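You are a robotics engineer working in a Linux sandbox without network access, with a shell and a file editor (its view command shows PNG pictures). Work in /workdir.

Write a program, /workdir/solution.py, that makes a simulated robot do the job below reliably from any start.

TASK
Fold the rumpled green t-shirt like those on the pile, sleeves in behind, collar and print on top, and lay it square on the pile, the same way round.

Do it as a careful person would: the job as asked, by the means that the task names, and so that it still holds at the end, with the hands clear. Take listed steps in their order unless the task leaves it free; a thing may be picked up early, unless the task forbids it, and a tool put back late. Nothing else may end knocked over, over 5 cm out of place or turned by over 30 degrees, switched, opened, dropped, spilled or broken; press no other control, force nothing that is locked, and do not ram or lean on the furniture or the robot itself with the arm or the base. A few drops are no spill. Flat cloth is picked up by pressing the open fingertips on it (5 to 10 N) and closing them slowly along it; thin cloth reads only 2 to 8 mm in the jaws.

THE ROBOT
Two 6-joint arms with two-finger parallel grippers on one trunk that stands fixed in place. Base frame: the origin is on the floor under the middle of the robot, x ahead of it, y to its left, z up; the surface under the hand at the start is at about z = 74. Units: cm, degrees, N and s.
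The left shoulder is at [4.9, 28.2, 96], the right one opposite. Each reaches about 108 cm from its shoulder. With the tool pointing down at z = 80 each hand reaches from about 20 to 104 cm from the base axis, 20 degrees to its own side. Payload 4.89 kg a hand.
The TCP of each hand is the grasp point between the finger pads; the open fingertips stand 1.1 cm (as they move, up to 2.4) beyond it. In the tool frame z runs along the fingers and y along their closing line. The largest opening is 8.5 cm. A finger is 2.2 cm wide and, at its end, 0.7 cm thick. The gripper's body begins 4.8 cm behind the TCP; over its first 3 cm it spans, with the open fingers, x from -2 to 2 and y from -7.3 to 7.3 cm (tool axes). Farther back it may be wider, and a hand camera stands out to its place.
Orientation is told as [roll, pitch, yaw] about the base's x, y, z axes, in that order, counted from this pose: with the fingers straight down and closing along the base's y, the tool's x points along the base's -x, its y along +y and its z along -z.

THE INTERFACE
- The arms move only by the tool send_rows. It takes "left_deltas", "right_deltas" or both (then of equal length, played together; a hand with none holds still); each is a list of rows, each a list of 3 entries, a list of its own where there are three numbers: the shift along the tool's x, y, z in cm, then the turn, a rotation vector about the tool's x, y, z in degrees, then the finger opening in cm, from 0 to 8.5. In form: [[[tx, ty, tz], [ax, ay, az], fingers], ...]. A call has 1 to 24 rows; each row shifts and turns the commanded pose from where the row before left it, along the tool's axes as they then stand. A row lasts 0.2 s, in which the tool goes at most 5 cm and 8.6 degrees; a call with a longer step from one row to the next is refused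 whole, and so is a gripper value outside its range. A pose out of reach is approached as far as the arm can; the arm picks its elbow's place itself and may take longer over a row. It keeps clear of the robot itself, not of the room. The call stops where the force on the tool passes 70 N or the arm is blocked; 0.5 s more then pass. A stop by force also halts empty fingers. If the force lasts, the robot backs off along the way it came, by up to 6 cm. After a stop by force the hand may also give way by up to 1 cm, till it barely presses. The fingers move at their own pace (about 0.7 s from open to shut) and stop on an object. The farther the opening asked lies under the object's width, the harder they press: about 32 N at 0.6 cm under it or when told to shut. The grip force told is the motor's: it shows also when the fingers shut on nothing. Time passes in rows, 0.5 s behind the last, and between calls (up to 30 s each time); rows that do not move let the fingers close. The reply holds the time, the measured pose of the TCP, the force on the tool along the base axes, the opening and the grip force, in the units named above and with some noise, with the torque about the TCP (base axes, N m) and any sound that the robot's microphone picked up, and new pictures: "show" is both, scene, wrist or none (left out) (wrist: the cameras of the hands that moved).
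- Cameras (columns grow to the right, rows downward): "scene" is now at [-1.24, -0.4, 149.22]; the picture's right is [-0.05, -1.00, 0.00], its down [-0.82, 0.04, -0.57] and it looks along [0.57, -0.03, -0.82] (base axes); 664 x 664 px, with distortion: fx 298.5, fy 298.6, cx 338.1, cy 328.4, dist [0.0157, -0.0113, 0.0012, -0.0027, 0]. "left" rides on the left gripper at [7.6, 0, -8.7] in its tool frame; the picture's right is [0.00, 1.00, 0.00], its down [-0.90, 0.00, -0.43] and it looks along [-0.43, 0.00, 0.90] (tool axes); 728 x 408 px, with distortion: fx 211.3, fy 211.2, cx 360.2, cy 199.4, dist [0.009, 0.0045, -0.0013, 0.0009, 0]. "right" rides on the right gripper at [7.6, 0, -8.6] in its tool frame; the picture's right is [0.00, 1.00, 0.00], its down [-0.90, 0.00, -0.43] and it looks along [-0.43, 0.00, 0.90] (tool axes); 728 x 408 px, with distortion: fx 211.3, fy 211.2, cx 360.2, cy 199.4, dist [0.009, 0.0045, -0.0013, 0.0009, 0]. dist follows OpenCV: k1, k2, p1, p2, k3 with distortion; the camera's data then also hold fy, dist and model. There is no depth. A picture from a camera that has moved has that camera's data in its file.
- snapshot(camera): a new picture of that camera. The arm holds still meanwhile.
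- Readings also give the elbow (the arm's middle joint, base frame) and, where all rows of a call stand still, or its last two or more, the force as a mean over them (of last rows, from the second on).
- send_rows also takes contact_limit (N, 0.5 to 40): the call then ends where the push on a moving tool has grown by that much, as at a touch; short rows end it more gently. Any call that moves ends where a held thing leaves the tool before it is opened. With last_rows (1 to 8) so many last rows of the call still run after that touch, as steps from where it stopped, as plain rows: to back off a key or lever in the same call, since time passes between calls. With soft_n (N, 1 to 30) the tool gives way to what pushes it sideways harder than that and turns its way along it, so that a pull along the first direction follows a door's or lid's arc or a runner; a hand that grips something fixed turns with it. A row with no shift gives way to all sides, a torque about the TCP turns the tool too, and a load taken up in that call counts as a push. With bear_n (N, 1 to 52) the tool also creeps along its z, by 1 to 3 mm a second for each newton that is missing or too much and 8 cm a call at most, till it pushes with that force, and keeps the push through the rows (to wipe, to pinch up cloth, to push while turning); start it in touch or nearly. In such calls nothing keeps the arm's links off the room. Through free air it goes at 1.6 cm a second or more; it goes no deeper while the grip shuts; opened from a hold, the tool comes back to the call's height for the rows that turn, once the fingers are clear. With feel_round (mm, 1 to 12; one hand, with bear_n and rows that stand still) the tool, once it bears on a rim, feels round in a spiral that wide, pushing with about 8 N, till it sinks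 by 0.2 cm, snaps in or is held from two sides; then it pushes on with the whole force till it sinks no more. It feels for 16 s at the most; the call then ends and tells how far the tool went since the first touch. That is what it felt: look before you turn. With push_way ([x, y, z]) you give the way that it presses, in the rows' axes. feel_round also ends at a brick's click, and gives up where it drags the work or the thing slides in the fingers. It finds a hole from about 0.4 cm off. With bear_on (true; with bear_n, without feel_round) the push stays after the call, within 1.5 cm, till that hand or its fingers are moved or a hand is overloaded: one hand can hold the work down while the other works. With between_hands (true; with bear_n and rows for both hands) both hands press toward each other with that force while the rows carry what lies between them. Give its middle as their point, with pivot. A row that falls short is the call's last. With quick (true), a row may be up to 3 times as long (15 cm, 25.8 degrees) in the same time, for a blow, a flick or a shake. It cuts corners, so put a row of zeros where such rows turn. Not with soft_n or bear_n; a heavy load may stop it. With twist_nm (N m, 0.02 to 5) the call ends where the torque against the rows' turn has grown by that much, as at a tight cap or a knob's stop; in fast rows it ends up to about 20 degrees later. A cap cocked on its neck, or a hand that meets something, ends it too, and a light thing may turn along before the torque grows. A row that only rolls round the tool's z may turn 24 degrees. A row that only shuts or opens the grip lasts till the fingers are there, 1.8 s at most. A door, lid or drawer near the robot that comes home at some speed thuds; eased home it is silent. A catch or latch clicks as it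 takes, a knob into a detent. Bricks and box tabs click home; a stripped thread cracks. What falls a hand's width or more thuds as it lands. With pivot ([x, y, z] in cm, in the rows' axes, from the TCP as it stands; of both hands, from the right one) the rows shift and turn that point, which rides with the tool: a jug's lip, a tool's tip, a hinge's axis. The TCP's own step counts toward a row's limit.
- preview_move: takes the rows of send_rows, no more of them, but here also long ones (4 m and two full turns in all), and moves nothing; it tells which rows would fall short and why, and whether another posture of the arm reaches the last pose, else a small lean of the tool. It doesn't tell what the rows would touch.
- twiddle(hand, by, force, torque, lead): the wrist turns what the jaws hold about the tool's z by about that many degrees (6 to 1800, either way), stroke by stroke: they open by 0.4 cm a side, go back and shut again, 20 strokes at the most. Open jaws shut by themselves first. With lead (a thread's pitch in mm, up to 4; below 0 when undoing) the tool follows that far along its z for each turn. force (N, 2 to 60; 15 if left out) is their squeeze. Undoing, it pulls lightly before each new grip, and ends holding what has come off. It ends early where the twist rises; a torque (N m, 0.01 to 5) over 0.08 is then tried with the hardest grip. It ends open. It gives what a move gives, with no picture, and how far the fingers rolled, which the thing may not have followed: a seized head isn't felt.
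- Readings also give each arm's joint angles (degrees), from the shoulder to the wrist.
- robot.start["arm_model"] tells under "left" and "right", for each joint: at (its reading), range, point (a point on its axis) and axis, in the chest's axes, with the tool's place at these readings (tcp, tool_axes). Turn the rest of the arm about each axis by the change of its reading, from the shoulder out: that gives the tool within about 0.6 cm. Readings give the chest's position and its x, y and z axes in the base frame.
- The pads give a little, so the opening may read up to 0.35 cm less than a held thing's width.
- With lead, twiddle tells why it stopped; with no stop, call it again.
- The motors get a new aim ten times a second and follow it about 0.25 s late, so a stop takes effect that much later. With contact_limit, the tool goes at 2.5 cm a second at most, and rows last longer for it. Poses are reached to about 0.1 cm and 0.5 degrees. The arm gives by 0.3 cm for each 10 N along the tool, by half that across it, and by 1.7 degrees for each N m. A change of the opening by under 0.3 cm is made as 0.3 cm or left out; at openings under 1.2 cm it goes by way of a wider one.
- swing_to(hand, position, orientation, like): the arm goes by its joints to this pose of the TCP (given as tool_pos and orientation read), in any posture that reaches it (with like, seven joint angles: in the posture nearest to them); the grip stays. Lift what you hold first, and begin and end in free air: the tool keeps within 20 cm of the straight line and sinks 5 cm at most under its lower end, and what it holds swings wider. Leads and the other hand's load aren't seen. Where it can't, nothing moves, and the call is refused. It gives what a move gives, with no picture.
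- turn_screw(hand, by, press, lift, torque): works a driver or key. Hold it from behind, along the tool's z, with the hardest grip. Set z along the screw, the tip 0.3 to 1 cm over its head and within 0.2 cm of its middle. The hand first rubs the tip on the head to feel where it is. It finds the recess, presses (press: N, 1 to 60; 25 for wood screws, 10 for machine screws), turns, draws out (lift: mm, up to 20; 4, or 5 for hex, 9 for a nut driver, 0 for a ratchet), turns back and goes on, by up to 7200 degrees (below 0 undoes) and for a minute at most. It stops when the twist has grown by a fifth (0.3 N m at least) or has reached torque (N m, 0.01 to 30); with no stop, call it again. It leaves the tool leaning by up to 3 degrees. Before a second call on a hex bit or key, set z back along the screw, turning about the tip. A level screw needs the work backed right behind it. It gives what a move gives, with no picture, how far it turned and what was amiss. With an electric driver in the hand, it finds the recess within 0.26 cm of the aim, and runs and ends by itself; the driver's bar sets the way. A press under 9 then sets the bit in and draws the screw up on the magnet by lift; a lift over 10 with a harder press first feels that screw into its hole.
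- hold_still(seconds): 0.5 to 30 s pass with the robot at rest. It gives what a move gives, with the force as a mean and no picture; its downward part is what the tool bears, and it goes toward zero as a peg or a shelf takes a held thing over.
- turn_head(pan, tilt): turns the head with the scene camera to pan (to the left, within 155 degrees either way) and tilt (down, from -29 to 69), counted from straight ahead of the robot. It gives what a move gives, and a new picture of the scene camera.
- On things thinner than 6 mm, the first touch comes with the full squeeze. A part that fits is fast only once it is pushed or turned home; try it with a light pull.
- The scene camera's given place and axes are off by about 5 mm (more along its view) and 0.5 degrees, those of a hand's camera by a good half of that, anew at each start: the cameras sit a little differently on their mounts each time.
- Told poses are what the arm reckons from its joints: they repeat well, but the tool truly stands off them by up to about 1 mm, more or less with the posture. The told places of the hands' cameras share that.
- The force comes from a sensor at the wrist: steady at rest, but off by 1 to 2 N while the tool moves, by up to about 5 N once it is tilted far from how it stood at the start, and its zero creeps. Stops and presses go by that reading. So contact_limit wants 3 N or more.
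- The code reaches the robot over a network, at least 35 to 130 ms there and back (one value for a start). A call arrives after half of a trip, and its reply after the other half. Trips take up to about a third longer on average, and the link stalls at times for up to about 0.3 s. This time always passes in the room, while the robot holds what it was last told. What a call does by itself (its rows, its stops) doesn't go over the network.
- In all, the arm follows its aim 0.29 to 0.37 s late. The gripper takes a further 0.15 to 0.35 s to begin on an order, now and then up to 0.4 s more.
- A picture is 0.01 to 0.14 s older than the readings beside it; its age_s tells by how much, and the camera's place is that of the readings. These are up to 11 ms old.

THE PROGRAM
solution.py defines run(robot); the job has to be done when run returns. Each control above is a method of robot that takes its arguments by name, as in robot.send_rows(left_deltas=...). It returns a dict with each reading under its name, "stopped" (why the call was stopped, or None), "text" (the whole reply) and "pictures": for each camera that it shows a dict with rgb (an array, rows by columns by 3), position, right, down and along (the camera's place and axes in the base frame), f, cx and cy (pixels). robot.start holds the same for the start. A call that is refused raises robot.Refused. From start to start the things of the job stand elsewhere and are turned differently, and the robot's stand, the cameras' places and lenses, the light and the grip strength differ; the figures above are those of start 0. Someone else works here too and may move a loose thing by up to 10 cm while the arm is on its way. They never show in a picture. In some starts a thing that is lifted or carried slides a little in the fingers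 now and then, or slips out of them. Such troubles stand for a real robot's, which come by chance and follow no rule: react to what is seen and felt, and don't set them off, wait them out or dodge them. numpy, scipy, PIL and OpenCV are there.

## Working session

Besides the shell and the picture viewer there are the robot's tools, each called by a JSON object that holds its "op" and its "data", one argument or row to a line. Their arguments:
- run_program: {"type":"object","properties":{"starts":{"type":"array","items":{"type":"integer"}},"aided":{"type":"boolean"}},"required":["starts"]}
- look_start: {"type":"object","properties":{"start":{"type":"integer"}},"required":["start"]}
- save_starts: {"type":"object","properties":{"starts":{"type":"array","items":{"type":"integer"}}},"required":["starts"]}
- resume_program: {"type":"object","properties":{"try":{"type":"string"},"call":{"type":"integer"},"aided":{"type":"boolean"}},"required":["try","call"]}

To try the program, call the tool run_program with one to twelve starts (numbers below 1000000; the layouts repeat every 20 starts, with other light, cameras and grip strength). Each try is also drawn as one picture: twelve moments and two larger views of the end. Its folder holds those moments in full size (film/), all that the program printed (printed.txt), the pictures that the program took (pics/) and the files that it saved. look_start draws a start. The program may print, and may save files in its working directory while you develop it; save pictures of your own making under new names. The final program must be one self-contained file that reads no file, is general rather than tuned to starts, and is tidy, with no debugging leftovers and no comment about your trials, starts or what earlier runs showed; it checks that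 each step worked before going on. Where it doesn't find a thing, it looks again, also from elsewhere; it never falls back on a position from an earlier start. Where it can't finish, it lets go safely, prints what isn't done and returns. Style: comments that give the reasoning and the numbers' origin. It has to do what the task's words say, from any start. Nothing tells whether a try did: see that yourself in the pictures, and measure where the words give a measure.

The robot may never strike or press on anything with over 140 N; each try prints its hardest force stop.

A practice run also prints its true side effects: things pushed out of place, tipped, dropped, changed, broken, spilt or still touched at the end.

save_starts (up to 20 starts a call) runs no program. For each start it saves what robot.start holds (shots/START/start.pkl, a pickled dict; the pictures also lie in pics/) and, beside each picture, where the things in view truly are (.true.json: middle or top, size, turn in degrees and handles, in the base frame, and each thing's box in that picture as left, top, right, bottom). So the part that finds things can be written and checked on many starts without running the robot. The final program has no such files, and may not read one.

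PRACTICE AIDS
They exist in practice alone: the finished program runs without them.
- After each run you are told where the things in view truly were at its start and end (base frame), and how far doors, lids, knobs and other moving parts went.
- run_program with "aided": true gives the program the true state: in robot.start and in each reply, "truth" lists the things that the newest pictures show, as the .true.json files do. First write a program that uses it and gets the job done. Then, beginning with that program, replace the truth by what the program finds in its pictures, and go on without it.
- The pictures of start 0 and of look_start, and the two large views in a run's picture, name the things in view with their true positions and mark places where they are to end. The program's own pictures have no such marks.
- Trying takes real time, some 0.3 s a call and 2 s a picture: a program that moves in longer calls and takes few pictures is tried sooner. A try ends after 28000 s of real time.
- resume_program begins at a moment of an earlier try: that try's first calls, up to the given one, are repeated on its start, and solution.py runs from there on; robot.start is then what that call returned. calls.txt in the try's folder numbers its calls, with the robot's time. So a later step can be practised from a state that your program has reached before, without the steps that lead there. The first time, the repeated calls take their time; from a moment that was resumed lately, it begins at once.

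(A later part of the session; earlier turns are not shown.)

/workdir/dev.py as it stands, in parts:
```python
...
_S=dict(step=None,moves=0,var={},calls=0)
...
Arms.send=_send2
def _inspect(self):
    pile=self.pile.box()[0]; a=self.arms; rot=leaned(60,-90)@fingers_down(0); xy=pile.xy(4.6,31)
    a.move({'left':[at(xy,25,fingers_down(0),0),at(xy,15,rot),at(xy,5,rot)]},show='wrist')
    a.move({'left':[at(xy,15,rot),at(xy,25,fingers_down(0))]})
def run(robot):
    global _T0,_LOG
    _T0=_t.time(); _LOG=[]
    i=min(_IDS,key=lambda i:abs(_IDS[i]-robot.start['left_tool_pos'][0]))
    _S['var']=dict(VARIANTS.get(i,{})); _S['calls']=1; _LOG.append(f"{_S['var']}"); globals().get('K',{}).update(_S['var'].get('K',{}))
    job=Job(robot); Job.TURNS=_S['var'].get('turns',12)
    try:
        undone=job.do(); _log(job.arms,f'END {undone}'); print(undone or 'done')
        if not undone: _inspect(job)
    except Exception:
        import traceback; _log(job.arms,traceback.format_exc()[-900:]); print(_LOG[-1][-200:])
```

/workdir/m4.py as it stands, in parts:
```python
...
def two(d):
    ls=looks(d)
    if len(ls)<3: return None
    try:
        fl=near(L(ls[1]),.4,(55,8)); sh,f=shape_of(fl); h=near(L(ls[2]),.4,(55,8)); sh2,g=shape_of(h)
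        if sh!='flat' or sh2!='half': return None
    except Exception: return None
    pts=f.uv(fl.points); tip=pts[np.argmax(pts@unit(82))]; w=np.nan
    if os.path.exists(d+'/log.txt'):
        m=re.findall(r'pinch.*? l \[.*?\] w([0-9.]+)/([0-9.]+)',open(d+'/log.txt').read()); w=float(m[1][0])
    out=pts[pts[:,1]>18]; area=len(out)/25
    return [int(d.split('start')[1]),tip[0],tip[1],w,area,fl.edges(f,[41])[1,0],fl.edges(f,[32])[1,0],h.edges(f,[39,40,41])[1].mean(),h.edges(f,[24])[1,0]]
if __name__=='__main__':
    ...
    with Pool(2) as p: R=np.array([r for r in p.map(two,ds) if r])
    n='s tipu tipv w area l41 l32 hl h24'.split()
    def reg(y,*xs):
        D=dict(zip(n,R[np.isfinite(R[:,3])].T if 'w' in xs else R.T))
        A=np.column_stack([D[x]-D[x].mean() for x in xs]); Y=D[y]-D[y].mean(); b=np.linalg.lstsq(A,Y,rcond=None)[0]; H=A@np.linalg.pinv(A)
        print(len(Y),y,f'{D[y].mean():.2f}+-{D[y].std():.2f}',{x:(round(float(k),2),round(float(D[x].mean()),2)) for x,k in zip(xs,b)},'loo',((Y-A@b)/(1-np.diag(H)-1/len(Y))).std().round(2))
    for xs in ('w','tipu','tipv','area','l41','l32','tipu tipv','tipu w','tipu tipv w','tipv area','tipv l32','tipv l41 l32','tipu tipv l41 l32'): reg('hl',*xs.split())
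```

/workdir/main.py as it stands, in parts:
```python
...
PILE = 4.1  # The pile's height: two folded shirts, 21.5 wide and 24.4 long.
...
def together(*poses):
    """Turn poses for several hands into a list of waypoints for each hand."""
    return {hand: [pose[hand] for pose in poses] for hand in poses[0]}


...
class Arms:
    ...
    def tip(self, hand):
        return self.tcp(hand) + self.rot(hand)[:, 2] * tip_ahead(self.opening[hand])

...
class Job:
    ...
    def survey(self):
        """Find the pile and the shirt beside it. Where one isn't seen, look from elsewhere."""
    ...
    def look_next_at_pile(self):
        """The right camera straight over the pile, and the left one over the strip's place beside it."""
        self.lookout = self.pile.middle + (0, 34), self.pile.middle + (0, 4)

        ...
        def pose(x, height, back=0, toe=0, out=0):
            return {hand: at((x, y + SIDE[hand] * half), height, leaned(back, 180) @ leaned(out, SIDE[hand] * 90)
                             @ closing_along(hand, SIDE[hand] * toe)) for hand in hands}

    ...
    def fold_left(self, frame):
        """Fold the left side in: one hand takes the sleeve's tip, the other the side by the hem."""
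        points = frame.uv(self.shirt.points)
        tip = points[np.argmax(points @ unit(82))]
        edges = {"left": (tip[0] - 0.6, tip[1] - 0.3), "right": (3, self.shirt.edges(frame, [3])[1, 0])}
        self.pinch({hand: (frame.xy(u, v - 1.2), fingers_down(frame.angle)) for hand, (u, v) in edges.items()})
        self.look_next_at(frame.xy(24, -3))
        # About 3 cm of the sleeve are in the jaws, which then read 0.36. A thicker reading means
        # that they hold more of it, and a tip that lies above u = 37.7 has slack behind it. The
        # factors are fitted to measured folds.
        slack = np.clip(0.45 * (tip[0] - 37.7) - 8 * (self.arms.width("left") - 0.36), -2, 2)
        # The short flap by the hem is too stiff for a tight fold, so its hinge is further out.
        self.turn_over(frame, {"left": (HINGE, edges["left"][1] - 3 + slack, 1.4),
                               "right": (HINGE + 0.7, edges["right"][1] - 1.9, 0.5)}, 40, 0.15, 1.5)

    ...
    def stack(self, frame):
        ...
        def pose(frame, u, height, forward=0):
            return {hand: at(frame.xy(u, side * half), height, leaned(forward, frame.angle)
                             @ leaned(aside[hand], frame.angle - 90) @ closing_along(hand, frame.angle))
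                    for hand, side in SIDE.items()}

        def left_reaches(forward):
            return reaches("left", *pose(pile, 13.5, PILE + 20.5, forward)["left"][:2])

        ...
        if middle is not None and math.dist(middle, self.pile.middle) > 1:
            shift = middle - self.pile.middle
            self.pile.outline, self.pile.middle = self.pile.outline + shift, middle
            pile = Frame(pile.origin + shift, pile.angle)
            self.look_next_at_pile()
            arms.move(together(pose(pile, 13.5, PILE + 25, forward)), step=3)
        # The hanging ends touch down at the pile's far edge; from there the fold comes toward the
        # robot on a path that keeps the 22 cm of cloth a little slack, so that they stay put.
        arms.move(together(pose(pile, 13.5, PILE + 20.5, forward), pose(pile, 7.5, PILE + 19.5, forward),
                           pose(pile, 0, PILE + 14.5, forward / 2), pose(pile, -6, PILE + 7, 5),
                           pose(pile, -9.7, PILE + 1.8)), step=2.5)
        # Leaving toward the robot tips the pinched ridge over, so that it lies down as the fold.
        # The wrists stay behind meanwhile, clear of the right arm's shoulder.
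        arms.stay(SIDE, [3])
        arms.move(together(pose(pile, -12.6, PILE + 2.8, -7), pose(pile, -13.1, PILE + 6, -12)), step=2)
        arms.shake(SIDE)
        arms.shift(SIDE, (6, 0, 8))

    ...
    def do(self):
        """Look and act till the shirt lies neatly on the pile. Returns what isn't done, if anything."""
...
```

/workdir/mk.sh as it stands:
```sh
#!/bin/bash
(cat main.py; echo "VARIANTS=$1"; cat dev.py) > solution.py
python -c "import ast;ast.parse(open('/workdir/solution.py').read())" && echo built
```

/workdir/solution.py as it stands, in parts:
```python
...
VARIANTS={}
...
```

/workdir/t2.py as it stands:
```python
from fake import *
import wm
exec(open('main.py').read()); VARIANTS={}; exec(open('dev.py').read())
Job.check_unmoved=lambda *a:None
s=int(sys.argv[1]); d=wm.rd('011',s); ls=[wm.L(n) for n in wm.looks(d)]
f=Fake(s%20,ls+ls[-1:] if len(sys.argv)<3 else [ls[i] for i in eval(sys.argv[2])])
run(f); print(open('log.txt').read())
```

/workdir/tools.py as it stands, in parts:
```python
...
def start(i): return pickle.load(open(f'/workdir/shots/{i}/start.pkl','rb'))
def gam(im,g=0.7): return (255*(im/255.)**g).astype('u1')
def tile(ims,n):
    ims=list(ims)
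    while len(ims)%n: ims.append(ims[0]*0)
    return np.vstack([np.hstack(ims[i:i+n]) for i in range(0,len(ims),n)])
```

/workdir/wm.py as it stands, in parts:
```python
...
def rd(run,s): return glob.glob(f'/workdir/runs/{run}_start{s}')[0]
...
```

{"op": "run_program", "data": {
  "starts": [100,101,102,103,104,105,106,107,108,109,110,111],
  "aided": true
}}

```text
start 100: the program ran to its end; ended at 128 s after 43 calls; force stops 0; side effects: none; picture: runs/020_start100/film.png
truly, at the start (base frame, cm): green t-shirt middle [45.2, -1.3, 74.9], its own corners (two of the hem, then the upper outer ends) [[35.3, -8.3, 74.2], [24.3, 10.7, 74.3], [61.2, 21.4, 74.2], [40.1, -21.7, 74.1]], the middle of its top edge [64.1, -7.5, 74.2], 69% lying open; box of collar cards middle [86.4, -20.5, 76.5], turned -87.0 degrees; folded green t-shirt middle [43.4, -37.8, 77.1], turned -89.0 degrees; box of shirt bags middle [86.4, -43.5, 76.0], turned -92.0 degrees; folded green t-shirt middle [44.2, -37.3, 75.0], turned -91.0 degrees
truly, at the end (base frame, cm): green t-shirt middle [43.1, -37.6, 79.4], its own corners (two of the hem, then the upper outer ends) [[54.2, -35.4, 78.9], [54.3, -45.9, 79.4], [48.7, -39.1, 79.4], [48.4, -37.1, 78.6]], the middle of its top edge [54.7, -37.5, 78.3], 28% lying open; folded green t-shirt middle [43.4, -37.8, 77.1], turned -89.0 degrees; folded green t-shirt middle [44.2, -37.3, 75.0], turned -91.0 degrees
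done

start 101: the program ran to its end; ended at 144 s after 43 calls; force stops 0; side effects: none; picture: runs/020_start101/film.png
truly, at the start (base frame, cm): green t-shirt middle [54.4, 8.7, 74.9], its own corners (two of the hem, then the upper outer ends) [[45.6, 0.3, 74.2], [31.9, 17.5, 74.3], [66.8, 33.5, 74.2], [52.4, -12.2, 74.1]], the middle of its top edge [74.1, 5.4, 74.2], 68% lying open; folded green t-shirt middle [48.4, -37.8, 77.1], turned -89.0 degrees; folded green t-shirt middle [49.2, -37.3, 75.0], turned -91.0 degrees; box of collar cards middle [91.4, -20.5, 76.5], turned -87.0 degrees; box of size stickers middle [91.4, 41.5, 75.7], turned -97.0 degrees
truly, at the end (base frame, cm): green t-shirt middle [48.3, -36.0, 79.5], its own corners (two of the hem, then the upper outer ends) [[60.9, -30.2, 78.2], [59.1, -41.8, 78.7], [53.8, -34.5, 80.8], [54.0, -40.0, 78.6]], the middle of its top edge [60.5, -35.5, 78.2], 28% lying open; folded green t-shirt middle [48.4, -37.8, 77.1], turned -89.0 degrees; folded green t-shirt middle [49.2, -37.3, 75.0], turned -91.0 degrees
done

start 102: the program ran to its end; ended at 135 s after 43 calls; force stops 0; side effects: none; picture: runs/020_start102/film.png
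truly, at the start (base frame, cm): green t-shirt middle [55.3, -0.3, 74.9], its own corners (two of the hem, then the upper outer ends) [[45.6, -7.6, 74.2], [34.1, 11.1, 74.3], [70.6, 22.9, 74.2], [50.9, -20.8, 74.1]], the middle of its top edge [74.5, -6.0, 74.2], 68% lying open; folded green t-shirt middle [48.4, -42.8, 77.1], turned -89.0 degrees; folded green t-shirt middle [49.2, -42.3, 75.0], turned -91.0 degrees; box of collar cards middle [91.4, -25.5, 76.5], turned -87.0 degrees; box of shirt bags middle [91.4, -48.5, 76.0], turned -92.0 degrees
truly, at the end (base frame, cm): green t-shirt middle [48.2, -42.2, 79.4], its own corners (two of the hem, then the upper outer ends) [[59.1, -38.9, 79.4], [59.7, -48.4, 79.0], [53.2, -39.4, 80.5], [55.6, -41.5, 79.0]], the middle of its top edge [60.7, -43.0, 78.3], 27% lying open; folded green t-shirt middle [48.4, -42.8, 77.1], turned -89.0 degrees; folded green t-shirt middle [49.2, -42.3, 75.0], turned -91.0 degrees
done

start 103: the program ran to its end; ended at 135 s after 43 calls; force stops 0; side effects: none; picture: runs/020_start103/film.png
truly, at the start (base frame, cm): green t-shirt middle [56.3, 0.7, 74.9], its own corners (two of the hem, then the upper outer ends) [[47.2, -7.4, 74.2], [34.2, 10.4, 74.3], [69.6, 25.0, 74.2], [53.5, -20.1, 74.1]], the middle of its top edge [75.8, -3.4, 74.2], 68% lying open; folded green t-shirt middle [48.4, -42.8, 77.1], turned -89.0 degrees; folded green t-shirt middle [49.2, -42.3, 75.0], turned -91.0 degrees; box of size stickers middle [91.4, 36.5, 75.7], turned -97.0 degrees; box of swing tags middle [91.4, 49.5, 76.2], turned -86.0 degrees
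truly, at the end (base frame, cm): green t-shirt middle [48.1, -42.6, 79.3], its own corners (two of the hem, then the upper outer ends) [[59.5, -36.2, 78.9], [59.3, -48.3, 79.1], [53.1, -43.2, 79.3], [55.8, -42.8, 78.7]], the middle of its top edge [60.4, -44.5, 78.8], 30% lying open; folded green t-shirt middle [48.4, -42.8, 77.1], turned -89.0 degrees; folded green t-shirt middle [49.2, -42.3, 75.0], turned -91.0 degrees
done

start 104: the program ran to its end; ended at 134 s after 44 calls; force stops 0; side effects: none; picture: runs/020_start104/film.png
truly, at the start (base frame, cm): green t-shirt middle [51.3, 4.6, 74.9], its own corners (two of the hem, then the upper outer ends) [[40.4, -0.8, 74.2], [32.6, 19.7, 74.3], [70.6, 24.4, 74.2], [43.1, -14.8, 74.1]], the middle of its top edge [69.0, -4.6, 74.2], 68% lying open; folded green t-shirt middle [48.4, -37.8, 77.1], turned -89.0 degrees; folded green t-shirt middle [49.2, -37.3, 75.0], turned -91.0 degrees; box of collar cards middle [91.4, -20.5, 76.5], turned -87.0 degrees
truly, at the end (base frame, cm): green t-shirt middle [48.2, -38.2, 79.5], its own corners (two of the hem, then the upper outer ends) [[60.2, -33.6, 78.9], [59.2, -42.2, 79.2], [52.6, -37.0, 79.6], [52.8, -40.2, 79.3]], the middle of its top edge [60.5, -39.1, 78.8], 28% lying open; folded green t-shirt middle [48.4, -37.8, 77.1], turned -89.0 degrees; folded green t-shirt middle [49.2, -37.3, 75.0], turned -91.0 degrees
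done

start 105: the program ran to its end; ended at 139 s after 43 calls; force stops 0; side effects: none; picture: runs/020_start105/film.png
truly, at the start (base frame, cm): green t-shirt middle [43.0, -4.2, 74.9], its own corners (two of the hem, then the upper outer ends) [[32.8, -10.7, 74.2], [22.8, 8.8, 74.3], [60.1, 17.7, 74.2], [37.1, -24.3, 74.1]], the middle of its top edge [61.7, -11.3, 74.2], 68% lying open; box of collar cards middle [86.4, -30.5, 76.5], turned -87.0 degrees; folded green t-shirt middle [43.4, -47.8, 77.1], turned -89.0 degrees; folded green t-shirt middle [44.2, -47.3, 75.0], turned -91.0 degrees; box of shirt bags middle [86.4, -53.5, 76.0], turned -92.0 degrees; box of size stickers middle [86.4, 31.5, 75.7], turned -97.0 degrees
truly, at the end (base frame, cm): green t-shirt middle [43.0, -47.6, 79.4], its own corners (two of the hem, then the upper outer ends) [[53.4, -45.7, 79.4], [53.2, -53.1, 79.6], [47.9, -45.7, 80.3], [47.7, -48.4, 79.0]], the middle of its top edge [55.3, -47.6, 78.0], 28% lying open; folded green t-shirt middle [43.4, -47.8, 77.1], turned -89.0 degrees; folded green t-shirt middle [44.2, -47.3, 75.0], turned -91.0 degrees
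done

start 106: the program ran to its end; ended at 123 s after 43 calls; force stops 0; side effects: none; picture: runs/020_start106/film.png
truly, at the start (base frame, cm): green t-shirt middle [60.8, -4.6, 74.9], its own corners (two of the hem, then the upper outer ends) [[54.2, -14.8, 74.2], [37.0, -1.2, 74.3], [67.3, 22.4, 74.2], [63.7, -25.4, 74.1]], the middle of its top edge [80.8, -3.3, 74.2], 69% lying open; folded green t-shirt middle [53.4, -47.8, 77.1], turned -89.0 degrees; folded green t-shirt middle [54.2, -47.3, 75.0], turned -91.0 degrees; box of shirt bags middle [96.4, -53.5, 76.0], turned -92.0 degrees; box of collar cards middle [96.4, -30.5, 76.5], turned -87.0 degrees
truly, at the end (base frame, cm): green t-shirt middle [53.5, -48.0, 79.3], its own corners (two of the hem, then the upper outer ends) [[64.2, -44.3, 79.7], [63.9, -52.7, 79.3], [58.5, -44.6, 80.6], [60.2, -46.9, 78.8]], the middle of its top edge [65.8, -49.3, 78.3], 28% lying open; folded green t-shirt middle [53.4, -47.8, 77.1], turned -89.0 degrees; folded green t-shirt middle [54.2, -47.3, 75.0], turned -91.0 degrees
done

start 107: the program ran to its end; ended at 135 s after 43 calls; force stops 0; side effects: none; picture: runs/020_start107/film.png
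truly, at the start (base frame, cm): green t-shirt middle [52.6, -0.1, 74.9], its own corners (two of the hem, then the upper outer ends) [[42.7, -7.2, 74.2], [31.7, 11.8, 74.3], [68.4, 22.7, 74.2], [47.7, -20.5, 74.1]], the middle of its top edge [71.6, -6.2, 74.2], 68% lying open; folded green t-shirt middle [48.4, -37.8, 77.1], turned -89.0 degrees; folded green t-shirt middle [49.2, -37.3, 75.0], turned -91.0 degrees; box of collar cards middle [91.4, -20.5, 76.5], turned -87.0 degrees; box of shirt bags middle [91.4, -43.5, 76.0], turned -92.0 degrees
truly, at the end (base frame, cm): green t-shirt middle [47.7, -37.4, 79.4], its own corners (two of the hem, then the upper outer ends) [[58.9, -33.0, 78.9], [58.7, -44.4, 79.5], [50.9, -37.1, 79.9], [54.5, -37.7, 78.8]], the middle of its top edge [59.7, -39.7, 78.4], 28% lying open; folded green t-shirt middle [48.4, -37.8, 77.1], turned -89.0 degrees; folded green t-shirt middle [49.2, -37.3, 75.0], turned -91.0 degrees
done

start 108: the program ran to its end; ended at 129 s after 43 calls; force stops 0; side effects: none; picture: runs/020_start108/film.png
truly, at the start (base frame, cm): green t-shirt middle [57.8, -10.3, 74.9], its own corners (two of the hem, then the upper outer ends) [[48.9, -18.6, 74.2], [35.5, -1.1, 74.3], [70.6, 14.3, 74.2], [55.6, -31.1, 74.1]], the middle of its top edge [77.5, -13.9, 74.2], 68% lying open; folded green t-shirt middle [53.4, -47.8, 77.1], turned -89.0 degrees; folded green t-shirt middle [54.2, -47.3, 75.0], turned -91.0 degrees
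truly, at the end (base frame, cm): green t-shirt middle [53.1, -46.9, 79.4], its own corners (two of the hem, then the upper outer ends) [[63.4, -42.1, 79.7], [63.1, -49.5, 79.8], [58.4, -45.3, 79.4], [60.9, -43.7, 79.4]], the middle of its top edge [65.3, -48.4, 78.3], 29% lying open; folded green t-shirt middle [53.3, -47.8, 77.1], turned -89.0 degrees; folded green t-shirt middle [54.2, -47.3, 75.0], turned -91.0 degrees
done

start 109: the program ran to its end; ended at 142 s after 45 calls; force stops 0; side effects: none; picture: runs/020_start109/film.png
truly, at the start (base frame, cm): green t-shirt middle [54.0, 7.1, 74.9], its own corners (two of the hem, then the upper outer ends) [[42.9, 2.1, 74.2], [35.9, 22.9, 74.3], [74.1, 26.1, 74.2], [45.0, -11.9, 74.1]], the middle of its top edge [71.3, -2.8, 74.2], 68% lying open; folded green t-shirt middle [48.4, -37.8, 77.1], turned -89.0 degrees; folded green t-shirt middle [49.2, -37.3, 75.0], turned -91.0 degrees; box of size stickers middle [91.4, 41.5, 75.7], turned -97.0 degrees; box of swing tags middle [91.4, 54.5, 76.2], turned -86.0 degrees
truly, at the end (base frame, cm): green t-shirt middle [48.3, -37.3, 79.5], its own corners (two of the hem, then the upper outer ends) [[60.0, -34.9, 78.8], [60.0, -43.1, 79.2], [52.5, -34.5, 81.1], [54.3, -36.9, 78.9]], the middle of its top edge [60.1, -37.5, 78.2], 26% lying open; folded green t-shirt middle [48.4, -37.8, 77.1], turned -89.0 degrees; folded green t-shirt middle [49.2, -37.3, 75.0], turned -91.0 degrees
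done

start 110: the program ran to its end; ended at 137 s after 43 calls; force stops 0; side effects: none; picture: runs/020_start110/film.png
truly, at the start (base frame, cm): green t-shirt middle [45.1, -6.5, 74.9], its own corners (two of the hem, then the upper outer ends) [[36.2, -14.7, 74.2], [22.9, 2.8, 74.3], [58.1, 18.0, 74.2], [42.7, -27.3, 74.1]], the middle of its top edge [64.7, -10.3, 74.2], 68% lying open; folded green t-shirt middle [43.4, -47.8, 77.1], turned -89.0 degrees; folded green t-shirt middle [44.2, -47.3, 75.0], turned -91.0 degrees; box of shirt bags middle [86.4, -53.5, 76.0], turned -92.0 degrees; box of collar cards middle [86.4, -30.5, 76.5], turned -87.0 degrees
truly, at the end (base frame, cm): green t-shirt middle [43.2, -47.7, 79.3], its own corners (two of the hem, then the upper outer ends) [[53.7, -43.7, 79.3], [54.9, -53.5, 78.8], [49.2, -46.9, 80.4], [47.8, -46.8, 78.6]], the middle of its top edge [55.6, -49.0, 78.2], 29% lying open; folded green t-shirt middle [43.4, -47.8, 77.1], turned -89.0 degrees; folded green t-shirt middle [44.2, -47.3, 75.0], turned -91.0 degrees
done

start 111: the program ran to its end; ended at 123 s after 43 calls; force stops 0; side effects: none; picture: runs/020_start111/film.png
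truly, at the start (base frame, cm): green t-shirt middle [66.0, -5.3, 74.9], its own corners (two of the hem, then the upper outer ends) [[59.2, -15.4, 74.2], [42.2, -1.5, 74.3], [72.9, 21.5, 74.2], [68.5, -26.2, 74.1]], the middle of its top edge [86.0, -4.4, 74.2], 69% lying open; folded green t-shirt middle [58.4, -47.8, 77.1], turned -89.0 degrees; folded green t-shirt middle [59.2, -47.3, 75.0], turned -91.0 degrees
truly, at the end (base frame, cm): green t-shirt middle [57.8, -47.4, 79.5], its own corners (two of the hem, then the upper outer ends) [[69.9, -43.8, 79.2], [67.6, -50.9, 79.5], [64.4, -46.6, 80.5], [63.9, -47.6, 78.7]], the middle of its top edge [70.2, -47.6, 78.8], 28% lying open; folded green t-shirt middle [58.4, -47.8, 77.1], turned -89.0 degrees; folded green t-shirt middle [59.2, -47.3, 75.0], turned -91.0 degrees
done
```

```bash
cd /workdir; python meas.py 020; python m3.py 020 | cut -c1-260; for s in $(seq 100 111); do echo -n "$s $(grep -o 'T top [0-9.]*' runs/020_start$s/log.txt | cut -c7- | tr '\n' ' ') | "; done; echo; grep -h "stop \|print shift" runs/020_start10[149]/log.txt | cut -c1-170; python fin2.py 020 100,101,102,103,104,105 4 && cp v/a.png v/a1.png && python fin2.py 020 106,107,108,109,110,111 4
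```

```text
100 tip 23.0 -24.2 w0.32/4. h  8.9 10.1 10.2 |strip W 19.4 20.2 L 9.5 R10.9 |pk u -12.1 12.9 v -11.3 11.0 W 21.4/22.3 out L0.3 R0.7 col  0.2 fill 0.90
101 tip 24.2 -22.8 w0.45/10 h  9.3  9.7  9.5 |strip W 19.8 19.2 L 9.3 R10.1 |pk u -11.2 13.3 v -10.0 12.3 W 21.2/22.3 out L0.8 R0.3 col  1.1 fill 0.90
102 tip 22.4 -22.5 w0.22/39 h  9.5  8.7  8.0 |strip W 19.5 18.3 L 8.7 R 9.0 |pk u -12.5 13.1 v -10.1 10.9 W 20.0/21.0 out L0.7 R0.3 col -0.6 fill 0.91
103 tip 22.3 -25.7 w0.43/31 h  9.8 10.3  9.4 |strip W 20.4 20.4 L10.6 R 9.8 |pk u -12.1 13.3 v -12.4 11.9 W 21.6/24.3 out L1.6 R1.0 col -2.0 fill 0.87
104 tip 22.1 -25.7 w0.43/20 h  8.4  8.9  8.8 |strip W 19.0 19.4 L 9.7 R 9.3 |pk u -12.1 13.3 v -12.4 9.5 W 20.0/21.9 out L0.3 R1.4 col -0.2 fill 0.89
105 tip 23.7 -24.9 w0.41/15 h  9.1  9.5  8.7 |strip W 19.6 19.0 L 9.6 R 9.4 |pk u -12.0 13.1 v -10.6 10.7 W 20.0/21.3 out L0.5 R0.6 col -0.1 fill 0.91
106 tip 22.3 -24.3 w0.41/44 h  8.5  8.7  7.7 |strip W 19.4 19.6 L10.6 R 8.4 |pk u -11.5 14.1 v -12.2 10.0 W 21.0/22.1 out L0.5 R0.6 col -1.2 fill 0.92
107 tip 21.9 -24.6 w0.4 /43 h  8.5  8.7  8.2 |strip W 19.4 19.2 L10.3 R 8.5 |pk u -13.1 12.5 v -10.9 10.8 W 20.6/21.7 out L0.2 R0.5 col -2.2 fill 0.91
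108 tip 22.9 -22.2 w0.37/33 h  8.9  9.0  8.2 |strip W 20.4 20.0 L10.3 R 8.5 |pk u -12.2 12.3 v -10.3 11.9 W 21.6/22.2 out L0.5 R0.2 col -1.7 fill 0.91
109 tip 23.2 -23.4 w0.29/20 h  8.5  8.4  7.8 |strip W 19.6 18.2 L 9.5 R 7.7 |pk u -11.9 12.9 v -10.1 10.4 W 20.0/20.4 out L0.2 R0.2 col  0.4 fill 0.93
110 tip 23.2 -25.0 w0.36/14 h  9.1  9.3  8.4 |strip W 20.4 19.0 L 9.7 R 8.7 |pk u -11.8 13.1 v -12.0 10.5 W 20.6/22.5 out L0.5 R1.4 col -0.5 fill 0.88
111 tip 23.6 -24.0 w0.67/16 h  8.7  9.0  9.1 |strip W 20.2 19.2 L 9.6 R 9.6 |pk u -12.6 12.9 v -10.8 10.8 W 20.8/21.6 out L0.2 R0.6 col -0.0 fill 0.91
L 9.79+-0.53 {'hc': 0.62, 'hl': -0.01} res 0.47
R 9.16+-0.81 {'hc': -0.87, 'hl': 1.05} res 0.29
pL 11.55+-1.22 {'hc': 1.56, 'hl': 0.03} res 1.03
pR 10.42+-0.88 {'hc': -1.14, 'hl': 0.71} res 0.65
col -0.56+-0.96 {'hc': -1.35, 'hl': 0.34} res 0.8
W 21.97+-0.90 {'hc': 0.42, 'hl': 0.74} res 0.62
pr -0.22+-0.57 {'hc': -0.49, 'hl': 0.51} res 0.44
pL 11.55+-1.22 {'L': 1.92, 'R': 0.12} res 0.68
pR 10.42+-0.88 {'L': -0.71, 'R': 0.53} res 0.63
hl 9.36+-0.77 {'tipu': -0.27, 'tipv': 0.26, 'cf': -0.73} res 0.66
e39 9.39+-0.75 {'tipu': -0.19, 'tipv': 0.24} res 0.67
hc 0.69+-0.42 {'cf': 0.55} res 0.37
W24 19.32+-0.65 {'e39': 0.68, 'e4': -0.34} res 0.46
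W3 19.77+-0.45 {'e4': 0.59} res 0.39
{'s': 105.5, 'cf': -0.09, 'tipu': 38.28, 'tipv': 22.84, 'hc': 0.69, 'hl': 9.36, 'e39': 9.39, 'e4': 8.98, 'L': 9.79, 'R': 9.16, 'W24': 19.32, 'W3': 19.77, 'pr': -0.22, 'pL': 11.55, 'pR': 10.42, 'col': -0.56, 'W': 21.97}
100 80.2 77.1 77.1 78.2 83.4  | 101 80.2 76.7 76.7 77.3 81.7  | 102 80.2 76.8 77.7 77.2 81.6  | 103 80.2 77.3 76.9 77.0 82.0  | 104 80.2 77.1 77.4 77.3 82.2  | 105 80.2 77.0 77.4 77.5 82.1  | 106 80.2 76.9 77.3 77.2 81.7  | 107 80.2 77.2 77.2 76.7 83.0  | 108 80.3 76.9 77.3 77.0 82.1  | 109 80.2 76.9 78.5 77.0 82.2  | 110 80.2 77.2 78.0 77.2 82.0  | 111 80.2 77.4 77.1 76.5 81.7  | 
print shift [0. 0.]
print shift [0.8 1.6]
[c33 97s/860] stop stopped in row 10 (right hand): the held thing left the tool; the comm F[0.1, -0.1] l [51.1, -7.1, 0.7] w3.08/0.7 r [51.6, -16.1, 0.5] w3.2/0.1
print shift [0.2 0. ]
print shift [ 1.  -0.2]
[c33 99s/924] stop stopped in row 7 (left hand): the held thing left the tool; the comman F[0.4, -0.3] l [52.2, -7.1, 0.6] w4.44/0.0 r [52.6, -14.9, 0.3] w3.53/3.4
[c34 102s/953] stop stopped in row 6 (left hand): the held thing left the tool; the comman F[0.1, 0.1] l [52.2, -7.3, 0.8] w2.95/0.0 r [52.6, -14.9, 0.5] w3.0/0.1
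print shift [0.2 0. ]
print shift [0.8 0.6]
```

View /workdir/v/a1.png

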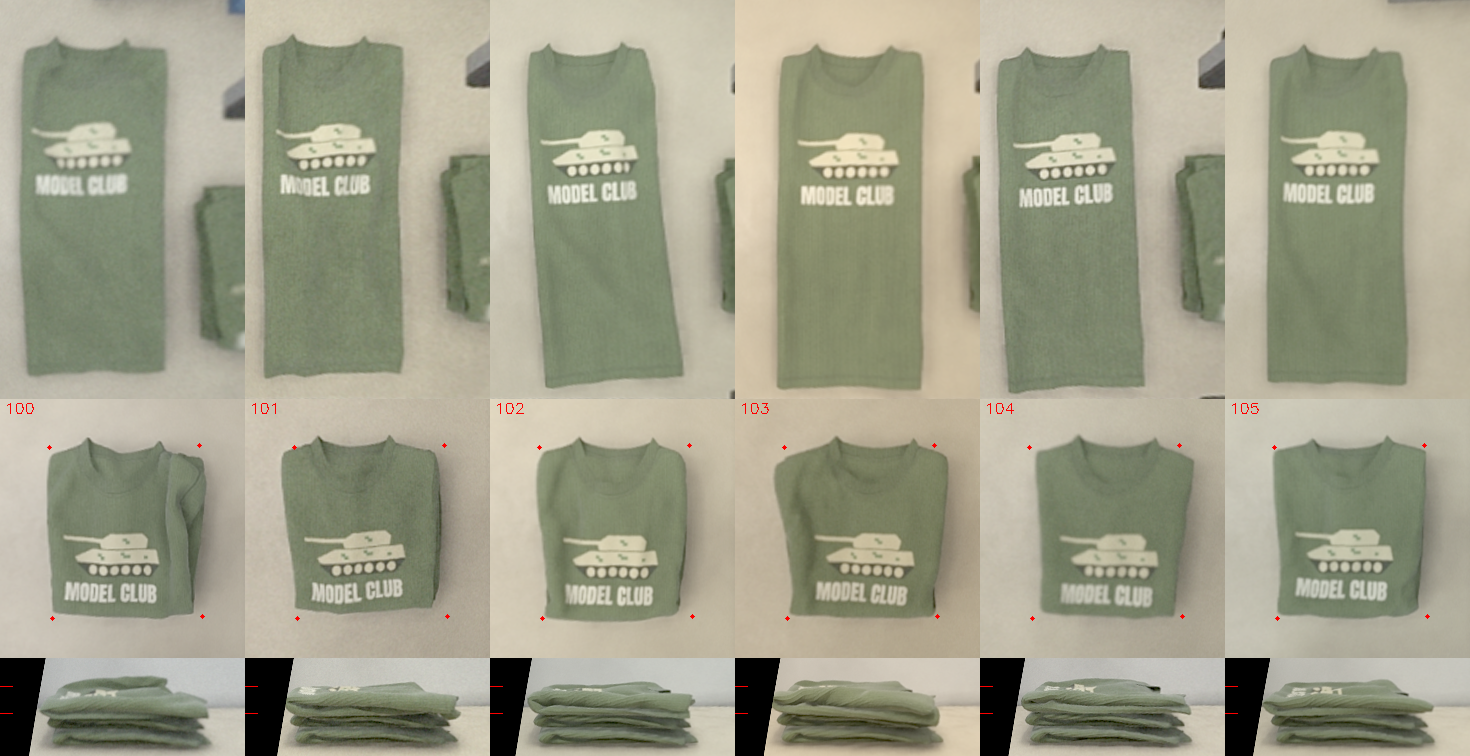

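View /workdir/v/a.png

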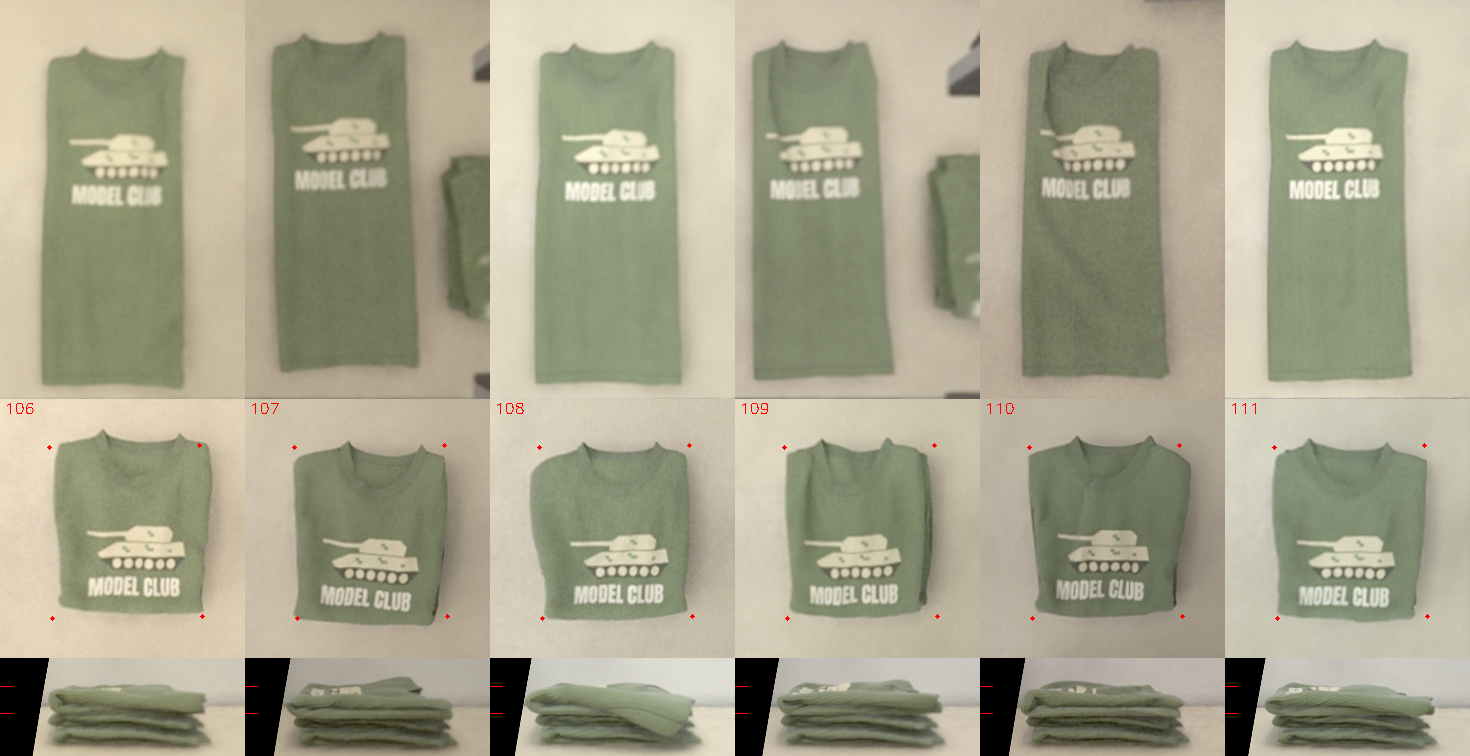

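```bash
cd /workdir && python - <<'E'
s=open('m4.py').read()
s=s.replace("return [int(d.split('start')[1]),","sl=np.clip(.45*(tip[0]-37.7)-8*(w-.36),-2,2)+.4 if '020_' in d else 0\n    return [sl,int(d.split('start')[1]),").replace("n='s tipu","n='sl s tipu").replace("R[:,3]","R[:,4]")
s=s[:s.index("    for xs in")]+"    for xs in ('sl','w sl','tipu w sl','tipu tipv w sl'): reg('hl',*xs.split())\n    print(R[R[:,0]!=0][:,[1,2,3,4,0,8]].round(2))\n"
open('m4.py','w').write(s)
s=open('dev.py').read()
s=s.replace("def _inspect(self):","""_move=Arms.move
def _move2(self,ways,step=4.5,show='none'):
    if not(_S['var'].get('film') and _S['step']=='stack' and _S['moves'] is not None and self.opening['left']==0): return _move(self,ways,step,show)
    for i in range(len(ways['left'])): p=_move(self,{h:w[i:i+1] for h,w in ways.items()},step,'both')
    return p
Arms.move=_move2
def _inspect(self):""")
s=s.replace("    _S['var']=dict(VARIANTS.get(i,{}))","    if robot.start['time_s']>0: i='r'\n    _S['var']=dict(VARIANTS.get(i,VARIANTS.get('all',{})))")
s=s.replace("        undone=job.do();","        if i=='r': job.survey(); job.look_next_at_pile()\n        undone=job.do();")
open('dev.py','w').write(s)
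E
python m4.py 011 016 018 019 020; sed -n 26,34p runs/020_start100/calls.txt | cut -c1-120; ./mk.sh "{'r':dict(film=1,turns=1)}"
```

```text
54 hl 9.68+-0.76 {'sl': (-0.37, 0.08)} loo 0.76
42 hl 9.68+-0.76 {'w': (-4.54, 0.37), 'sl': (-0.64, 0.11)} loo 0.65
42 hl 9.68+-0.76 {'tipu': (0.26, 37.88), 'w': (-5.48, 0.37), 'sl': (-0.94, 0.11)} loo 0.54
42 hl 9.68+-0.76 {'tipu': (0.25, 37.88), 'tipv': (0.04, 23.67), 'w': (-5.34, 0.37), 'sl': (-0.92, 0.11)} loo 0.55
[[ 1.000e+02  3.802e+01  2.297e+01  3.200e-01  8.600e-01  1.075e+01]
 [ 1.010e+02  3.858e+01  2.421e+01  4.500e-01  8.000e-02  1.020e+01]
 [ 1.020e+02  3.945e+01  2.235e+01  2.200e-01  2.310e+00  8.740e+00]
 [ 1.030e+02  3.608e+01  2.213e+01  4.300e-01 -8.900e-01  9.960e+00]
 [ 1.040e+02  3.956e+01  2.164e+01  4.300e-01  6.800e-01  8.700e+00]
 [ 1.050e+02  3.764e+01  2.374e+01  4.100e-01 -3.000e-02  9.440e+00]
 [ 1.060e+02  3.980e+01  2.230e+01  4.100e-01  9.400e-01  8.500e+00]
 [ 1.070e+02  3.508e+01  2.188e+01  4.000e-01 -1.100e+00  9.120e+00]
 [ 1.080e+02  3.969e+01  2.293e+01  3.700e-01  1.210e+00  8.790e+00]
 [ 1.090e+02  3.960e+01  2.320e+01  2.900e-01  1.810e+00  8.400e+00]
 [ 1.100e+02  3.629e+01  2.320e+01  3.600e-01 -2.300e-01  9.320e+00]
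 [ 1.110e+02  3.960e+01  2.360e+01  6.700e-01 -1.230e+00  9.470e+00]]
26 78.0 s send_rows
27 79.0 s send_rows
28 81.3 s send_rows
29 82.7 s send_rows
30 85.9 s send_rows
31 88.9 s send_rows
32 90.7 s send_rows
33 100.3 s send_rows
34 103.1 s send_rows
built
```

```bash
cd /workdir && sed -i 's/slack = np.clip(0.45 \* (tip\[0\] - 37.7) - 8 \* (self.arms.width("left") - 0.36), -2, 2)/slack = np.clip(0.22 * (tip[0] - 37.7) - 4.5 * (self.arms.width("left") - 0.36), -1, 1)/; s/edges\["left"\]\[1\] - 3 + slack, 1.4)/edges["left"][1] - 3 + slack, 1.1)/' main.py && grep -n "slack" main.py | cut -c1-140; ./mk.sh "{'r':dict(film=1,turns=1)}"
```

```text
638:        Straight up to over the hinge and straight down again keeps the cloth just slack, so the
639:        rest is not dragged along; a little of the arc (bulge) takes up most of that slack. The
662:        # that they hold more of it, and a tip that lies above u = 37.7 has slack behind it. The
664:        slack = np.clip(0.22 * (tip[0] - 37.7) - 4.5 * (self.arms.width("left") - 0.36), -1, 1)
666:        self.turn_over(frame, {"left": (HINGE, edges["left"][1] - 3 + slack, 1.1),
722:        # robot on a path that keeps the 22 cm of cloth a little slack, so that they stay put.
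built
```

{"op": "resume_program", "data": {
  "try": "020_start100",
  "call": 29,
  "aided": true
}}

```text
start 100: the program ran to its end; ended at 139 s after 23 calls; force stops 0; side effects: none; picture: runs/021_start100/film.png
truly, at the start (base frame, cm): green t-shirt middle [45.2, -1.3, 74.9], its own corners (two of the hem, then the upper outer ends) [[35.3, -8.3, 74.2], [24.3, 10.7, 74.3], [61.2, 21.4, 74.2], [40.1, -21.7, 74.1]], the middle of its top edge [64.1, -7.5, 74.2], 69% lying open; box of collar cards middle [86.4, -20.5, 76.5], turned -87.0 degrees; folded green t-shirt middle [43.4, -37.8, 77.1], turned -89.0 degrees; box of shirt bags middle [86.4, -43.5, 76.0], turned -92.0 degrees; folded green t-shirt middle [44.2, -37.3, 75.0], turned -91.0 degrees
truly, at the end (base frame, cm): green t-shirt middle [43.2, -37.9, 79.4], its own corners (two of the hem, then the upper outer ends) [[53.5, -36.1, 79.0], [53.6, -45.0, 79.0], [48.7, -38.6, 79.2], [49.3, -36.2, 78.6]], the middle of its top edge [55.1, -38.2, 78.5], 28% lying open; folded green t-shirt middle [43.4, -37.8, 77.1], turned -89.0 degrees; folded green t-shirt middle [44.2, -37.3, 75.0], turned -91.0 degrees
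done
```

```bash
cd /workdir; ls runs/021_start100/pics/*left.png | xargs -n1 basename | tr '\n' ' '; grep -o 'T top [0-9.]*' runs/021_start100/log.txt | tr '\n' ' '; python - <<'E'
from wm import *
d=rd('021',100); fs=sorted(glob.glob(d+'/pics/*_right.png')); ims=[]
for f in fs[-10:]:
    a=cv2.imread(f); b=cv2.imread(f.replace('right','left'))
    im=np.vstack([a[:300,190:540],b[:300,190:540]]); im=cv2.resize(gam(im,.55),None,fx=.85,fy=.85); cv2.putText(im,f[-13:-10],(4,14),0,.5,(0,0,255),1); ims.append(im)
cv2.imwrite('v/a.png',tile(ims,5))
E
```

```text
042_left.png 044_left.png 045_left.png 051_left.png 052_left.png 053_left.png 054_left.png 055_left.png 056_left.png 057_left.png 058_left.png 064_left.png 065_left.png 066_left.png 067_left.png T top 78.2 T top 78.2 T top 82.7 
```

View /workdir/v/a.png

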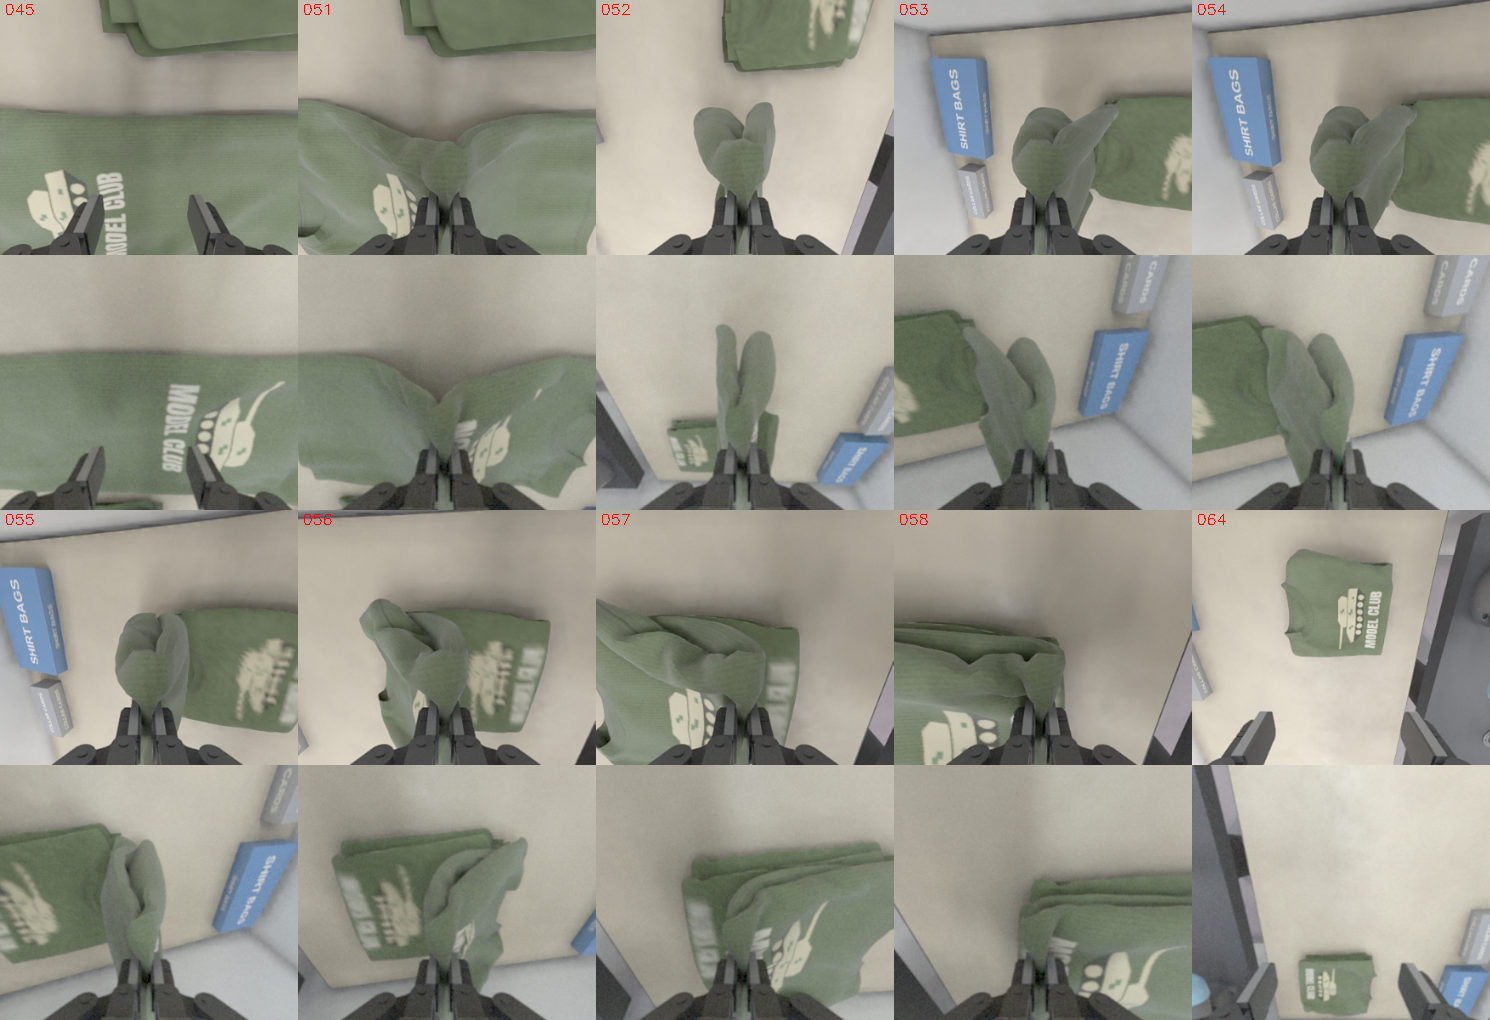

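```bash
cd /workdir && cp main.py main_v4.py && python - <<'E'
s=open('main.py').read()
def rep(a,b):
    global s
    assert s.count(a)==1,(s.count(a),a); s=s.replace(a,b)
rep('''together(pose(pile, 13.5, PILE + 20.5, forward), pose(pile, 7.5, PILE + 19.5, forward),
                           pose(pile, 0, PILE + 14.5, forward / 2), pose(pile, -6, PILE + 7, 5),
                           pose(pile, -9.7, PILE + 1.8)), step=2.5)''','''together(pose(pile, 16, PILE + 22, forward), pose(pile, 16, PILE + 18.5, forward),
                           pose(pile, 8, PILE + 18, forward), pose(pile, 0, PILE + 14.5, forward / 2),
                           pose(pile, -6.5, PILE + 8, 5), pose(pile, -9.7, PILE + 1.8)), step=2.5)''')
rep('*pose(pile, 13.5, PILE + 20.5, forward)["left"]','*pose(pile, 16, PILE + 19, forward)["left"]')
open('main.py','w').write(s)
E
for s in 51 29; do python t2.py $s > t2.out 2>&1; echo $s; grep -E "^(7[4-9]|8[0-2])\." t2.out | awk 'NR%2' | cut -c1-125; tail -2 t2.out; done; ./mk.sh "{}"
```

```text
51
75.0                   err 0.0 0.0 elb 76 93 q5 69 90 q6 -58 -87 gap 8.8 fing/fing ymin -50.0 sh low 90 sh
75.4                   err 0.0 0.0 elb 67 104 q5 79 87 q6 -53 -99 gap 8.8 fing/fing ymin -52.7 w1 low 90 sh
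75.8                   err 0.0 0.0 elb 47 111 q5 90 78 q6 -53 -109 gap 8.9 fing/fing ymin -61.4 w1 low 90 sh
80.0                   err 0.0 0.0 elb 28 112 q5 95 73 q6 -55 -112 gap 8.9 fing/fing ymin -65.9 w1 low 90 sh
80.4                   err 0.0 0.0 elb 31 116 q5 96 73 q6 -56 -112 gap 8.9 fing/fing ymin -65.8 w1 low 90 sh
80.8                   err 0.0 0.0 elb 38 126 q5 96 72 q6 -51 -117 gap 8.8 fing/fing ymin -64.6 w1 low 90 sh
80.12                  err 0.0 0.0 elb 43 125 q5 85 82 q6 -43 -121 gap 8.8 fing/fing ymin -64.0 w1 low 90 sh
80.16                  err 0.0 0.0 elb 49 129 q5 76 88 q6 -38 -122 gap 8.8 fing/fing ymin -63.9 w1 low 90 cam
80.0                   err 0.0 0.0 elb 52 132 q5 74 90 q6 -37 -122 gap 8.8 fing/fing ymin -63.7 w1 low 85 cam
82.3                   err 0.0 0.0 elb 49 125 q5 65 96 q6 -35 -120 gap 8.7 fing/fing ymin -64.2 w1 low 89 cam
[c41 87s/7] END None

29
75.1                   err 0.0 0.0 elb 83 102 q5 77 91 q6 -53 -84 gap 5.3 w3/w3 ymin -50.0 sh low 90 sh
75.5                   err 0.0 0.0 elb 67 109 q5 83 89 q6 -50 -95 gap 5.3 w3/w3 ymin -50.0 sh low 90 sh
75.9                   err 0.0 0.0 elb 43 112 q5 90 85 q6 -49 -105 gap 5.3 w3/w3 ymin -56.7 w1 low 90 sh
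80.2                   err 0.0 0.0 elb 43 113 q5 89 85 q6 -50 -104 gap 5.3 w3/w3 ymin -56.9 w1 low 90 sh
80.6                   err 0.0 0.0 elb 56 123 q5 91 84 q6 -47 -106 gap 5.3 w3/w3 ymin -56.4 w1 low 90 sh
80.10                  err 0.0 0.0 elb 65 131 q5 87 86 q6 -42 -109 gap 5.3 w3/w3 ymin -55.8 w1 low 90 sh
80.14                  err 0.0 0.0 elb 73 140 q5 83 88 q6 -38 -112 gap 5.3 w3/w3 ymin -55.2 w1 low 90 sh
80.18                  err 0.0 0.0 elb 78 148 q5 79 90 q6 -35 -113 gap 5.3 w3/w3 ymin -54.8 w1 low 87 cam
82.1                   err 0.0 0.0 elb 78 146 q5 73 93 q6 -34 -113 gap 5.3 w3/w3 ymin -54.9 w1 low 88 cam
[c41 87s/6] END None

built
```

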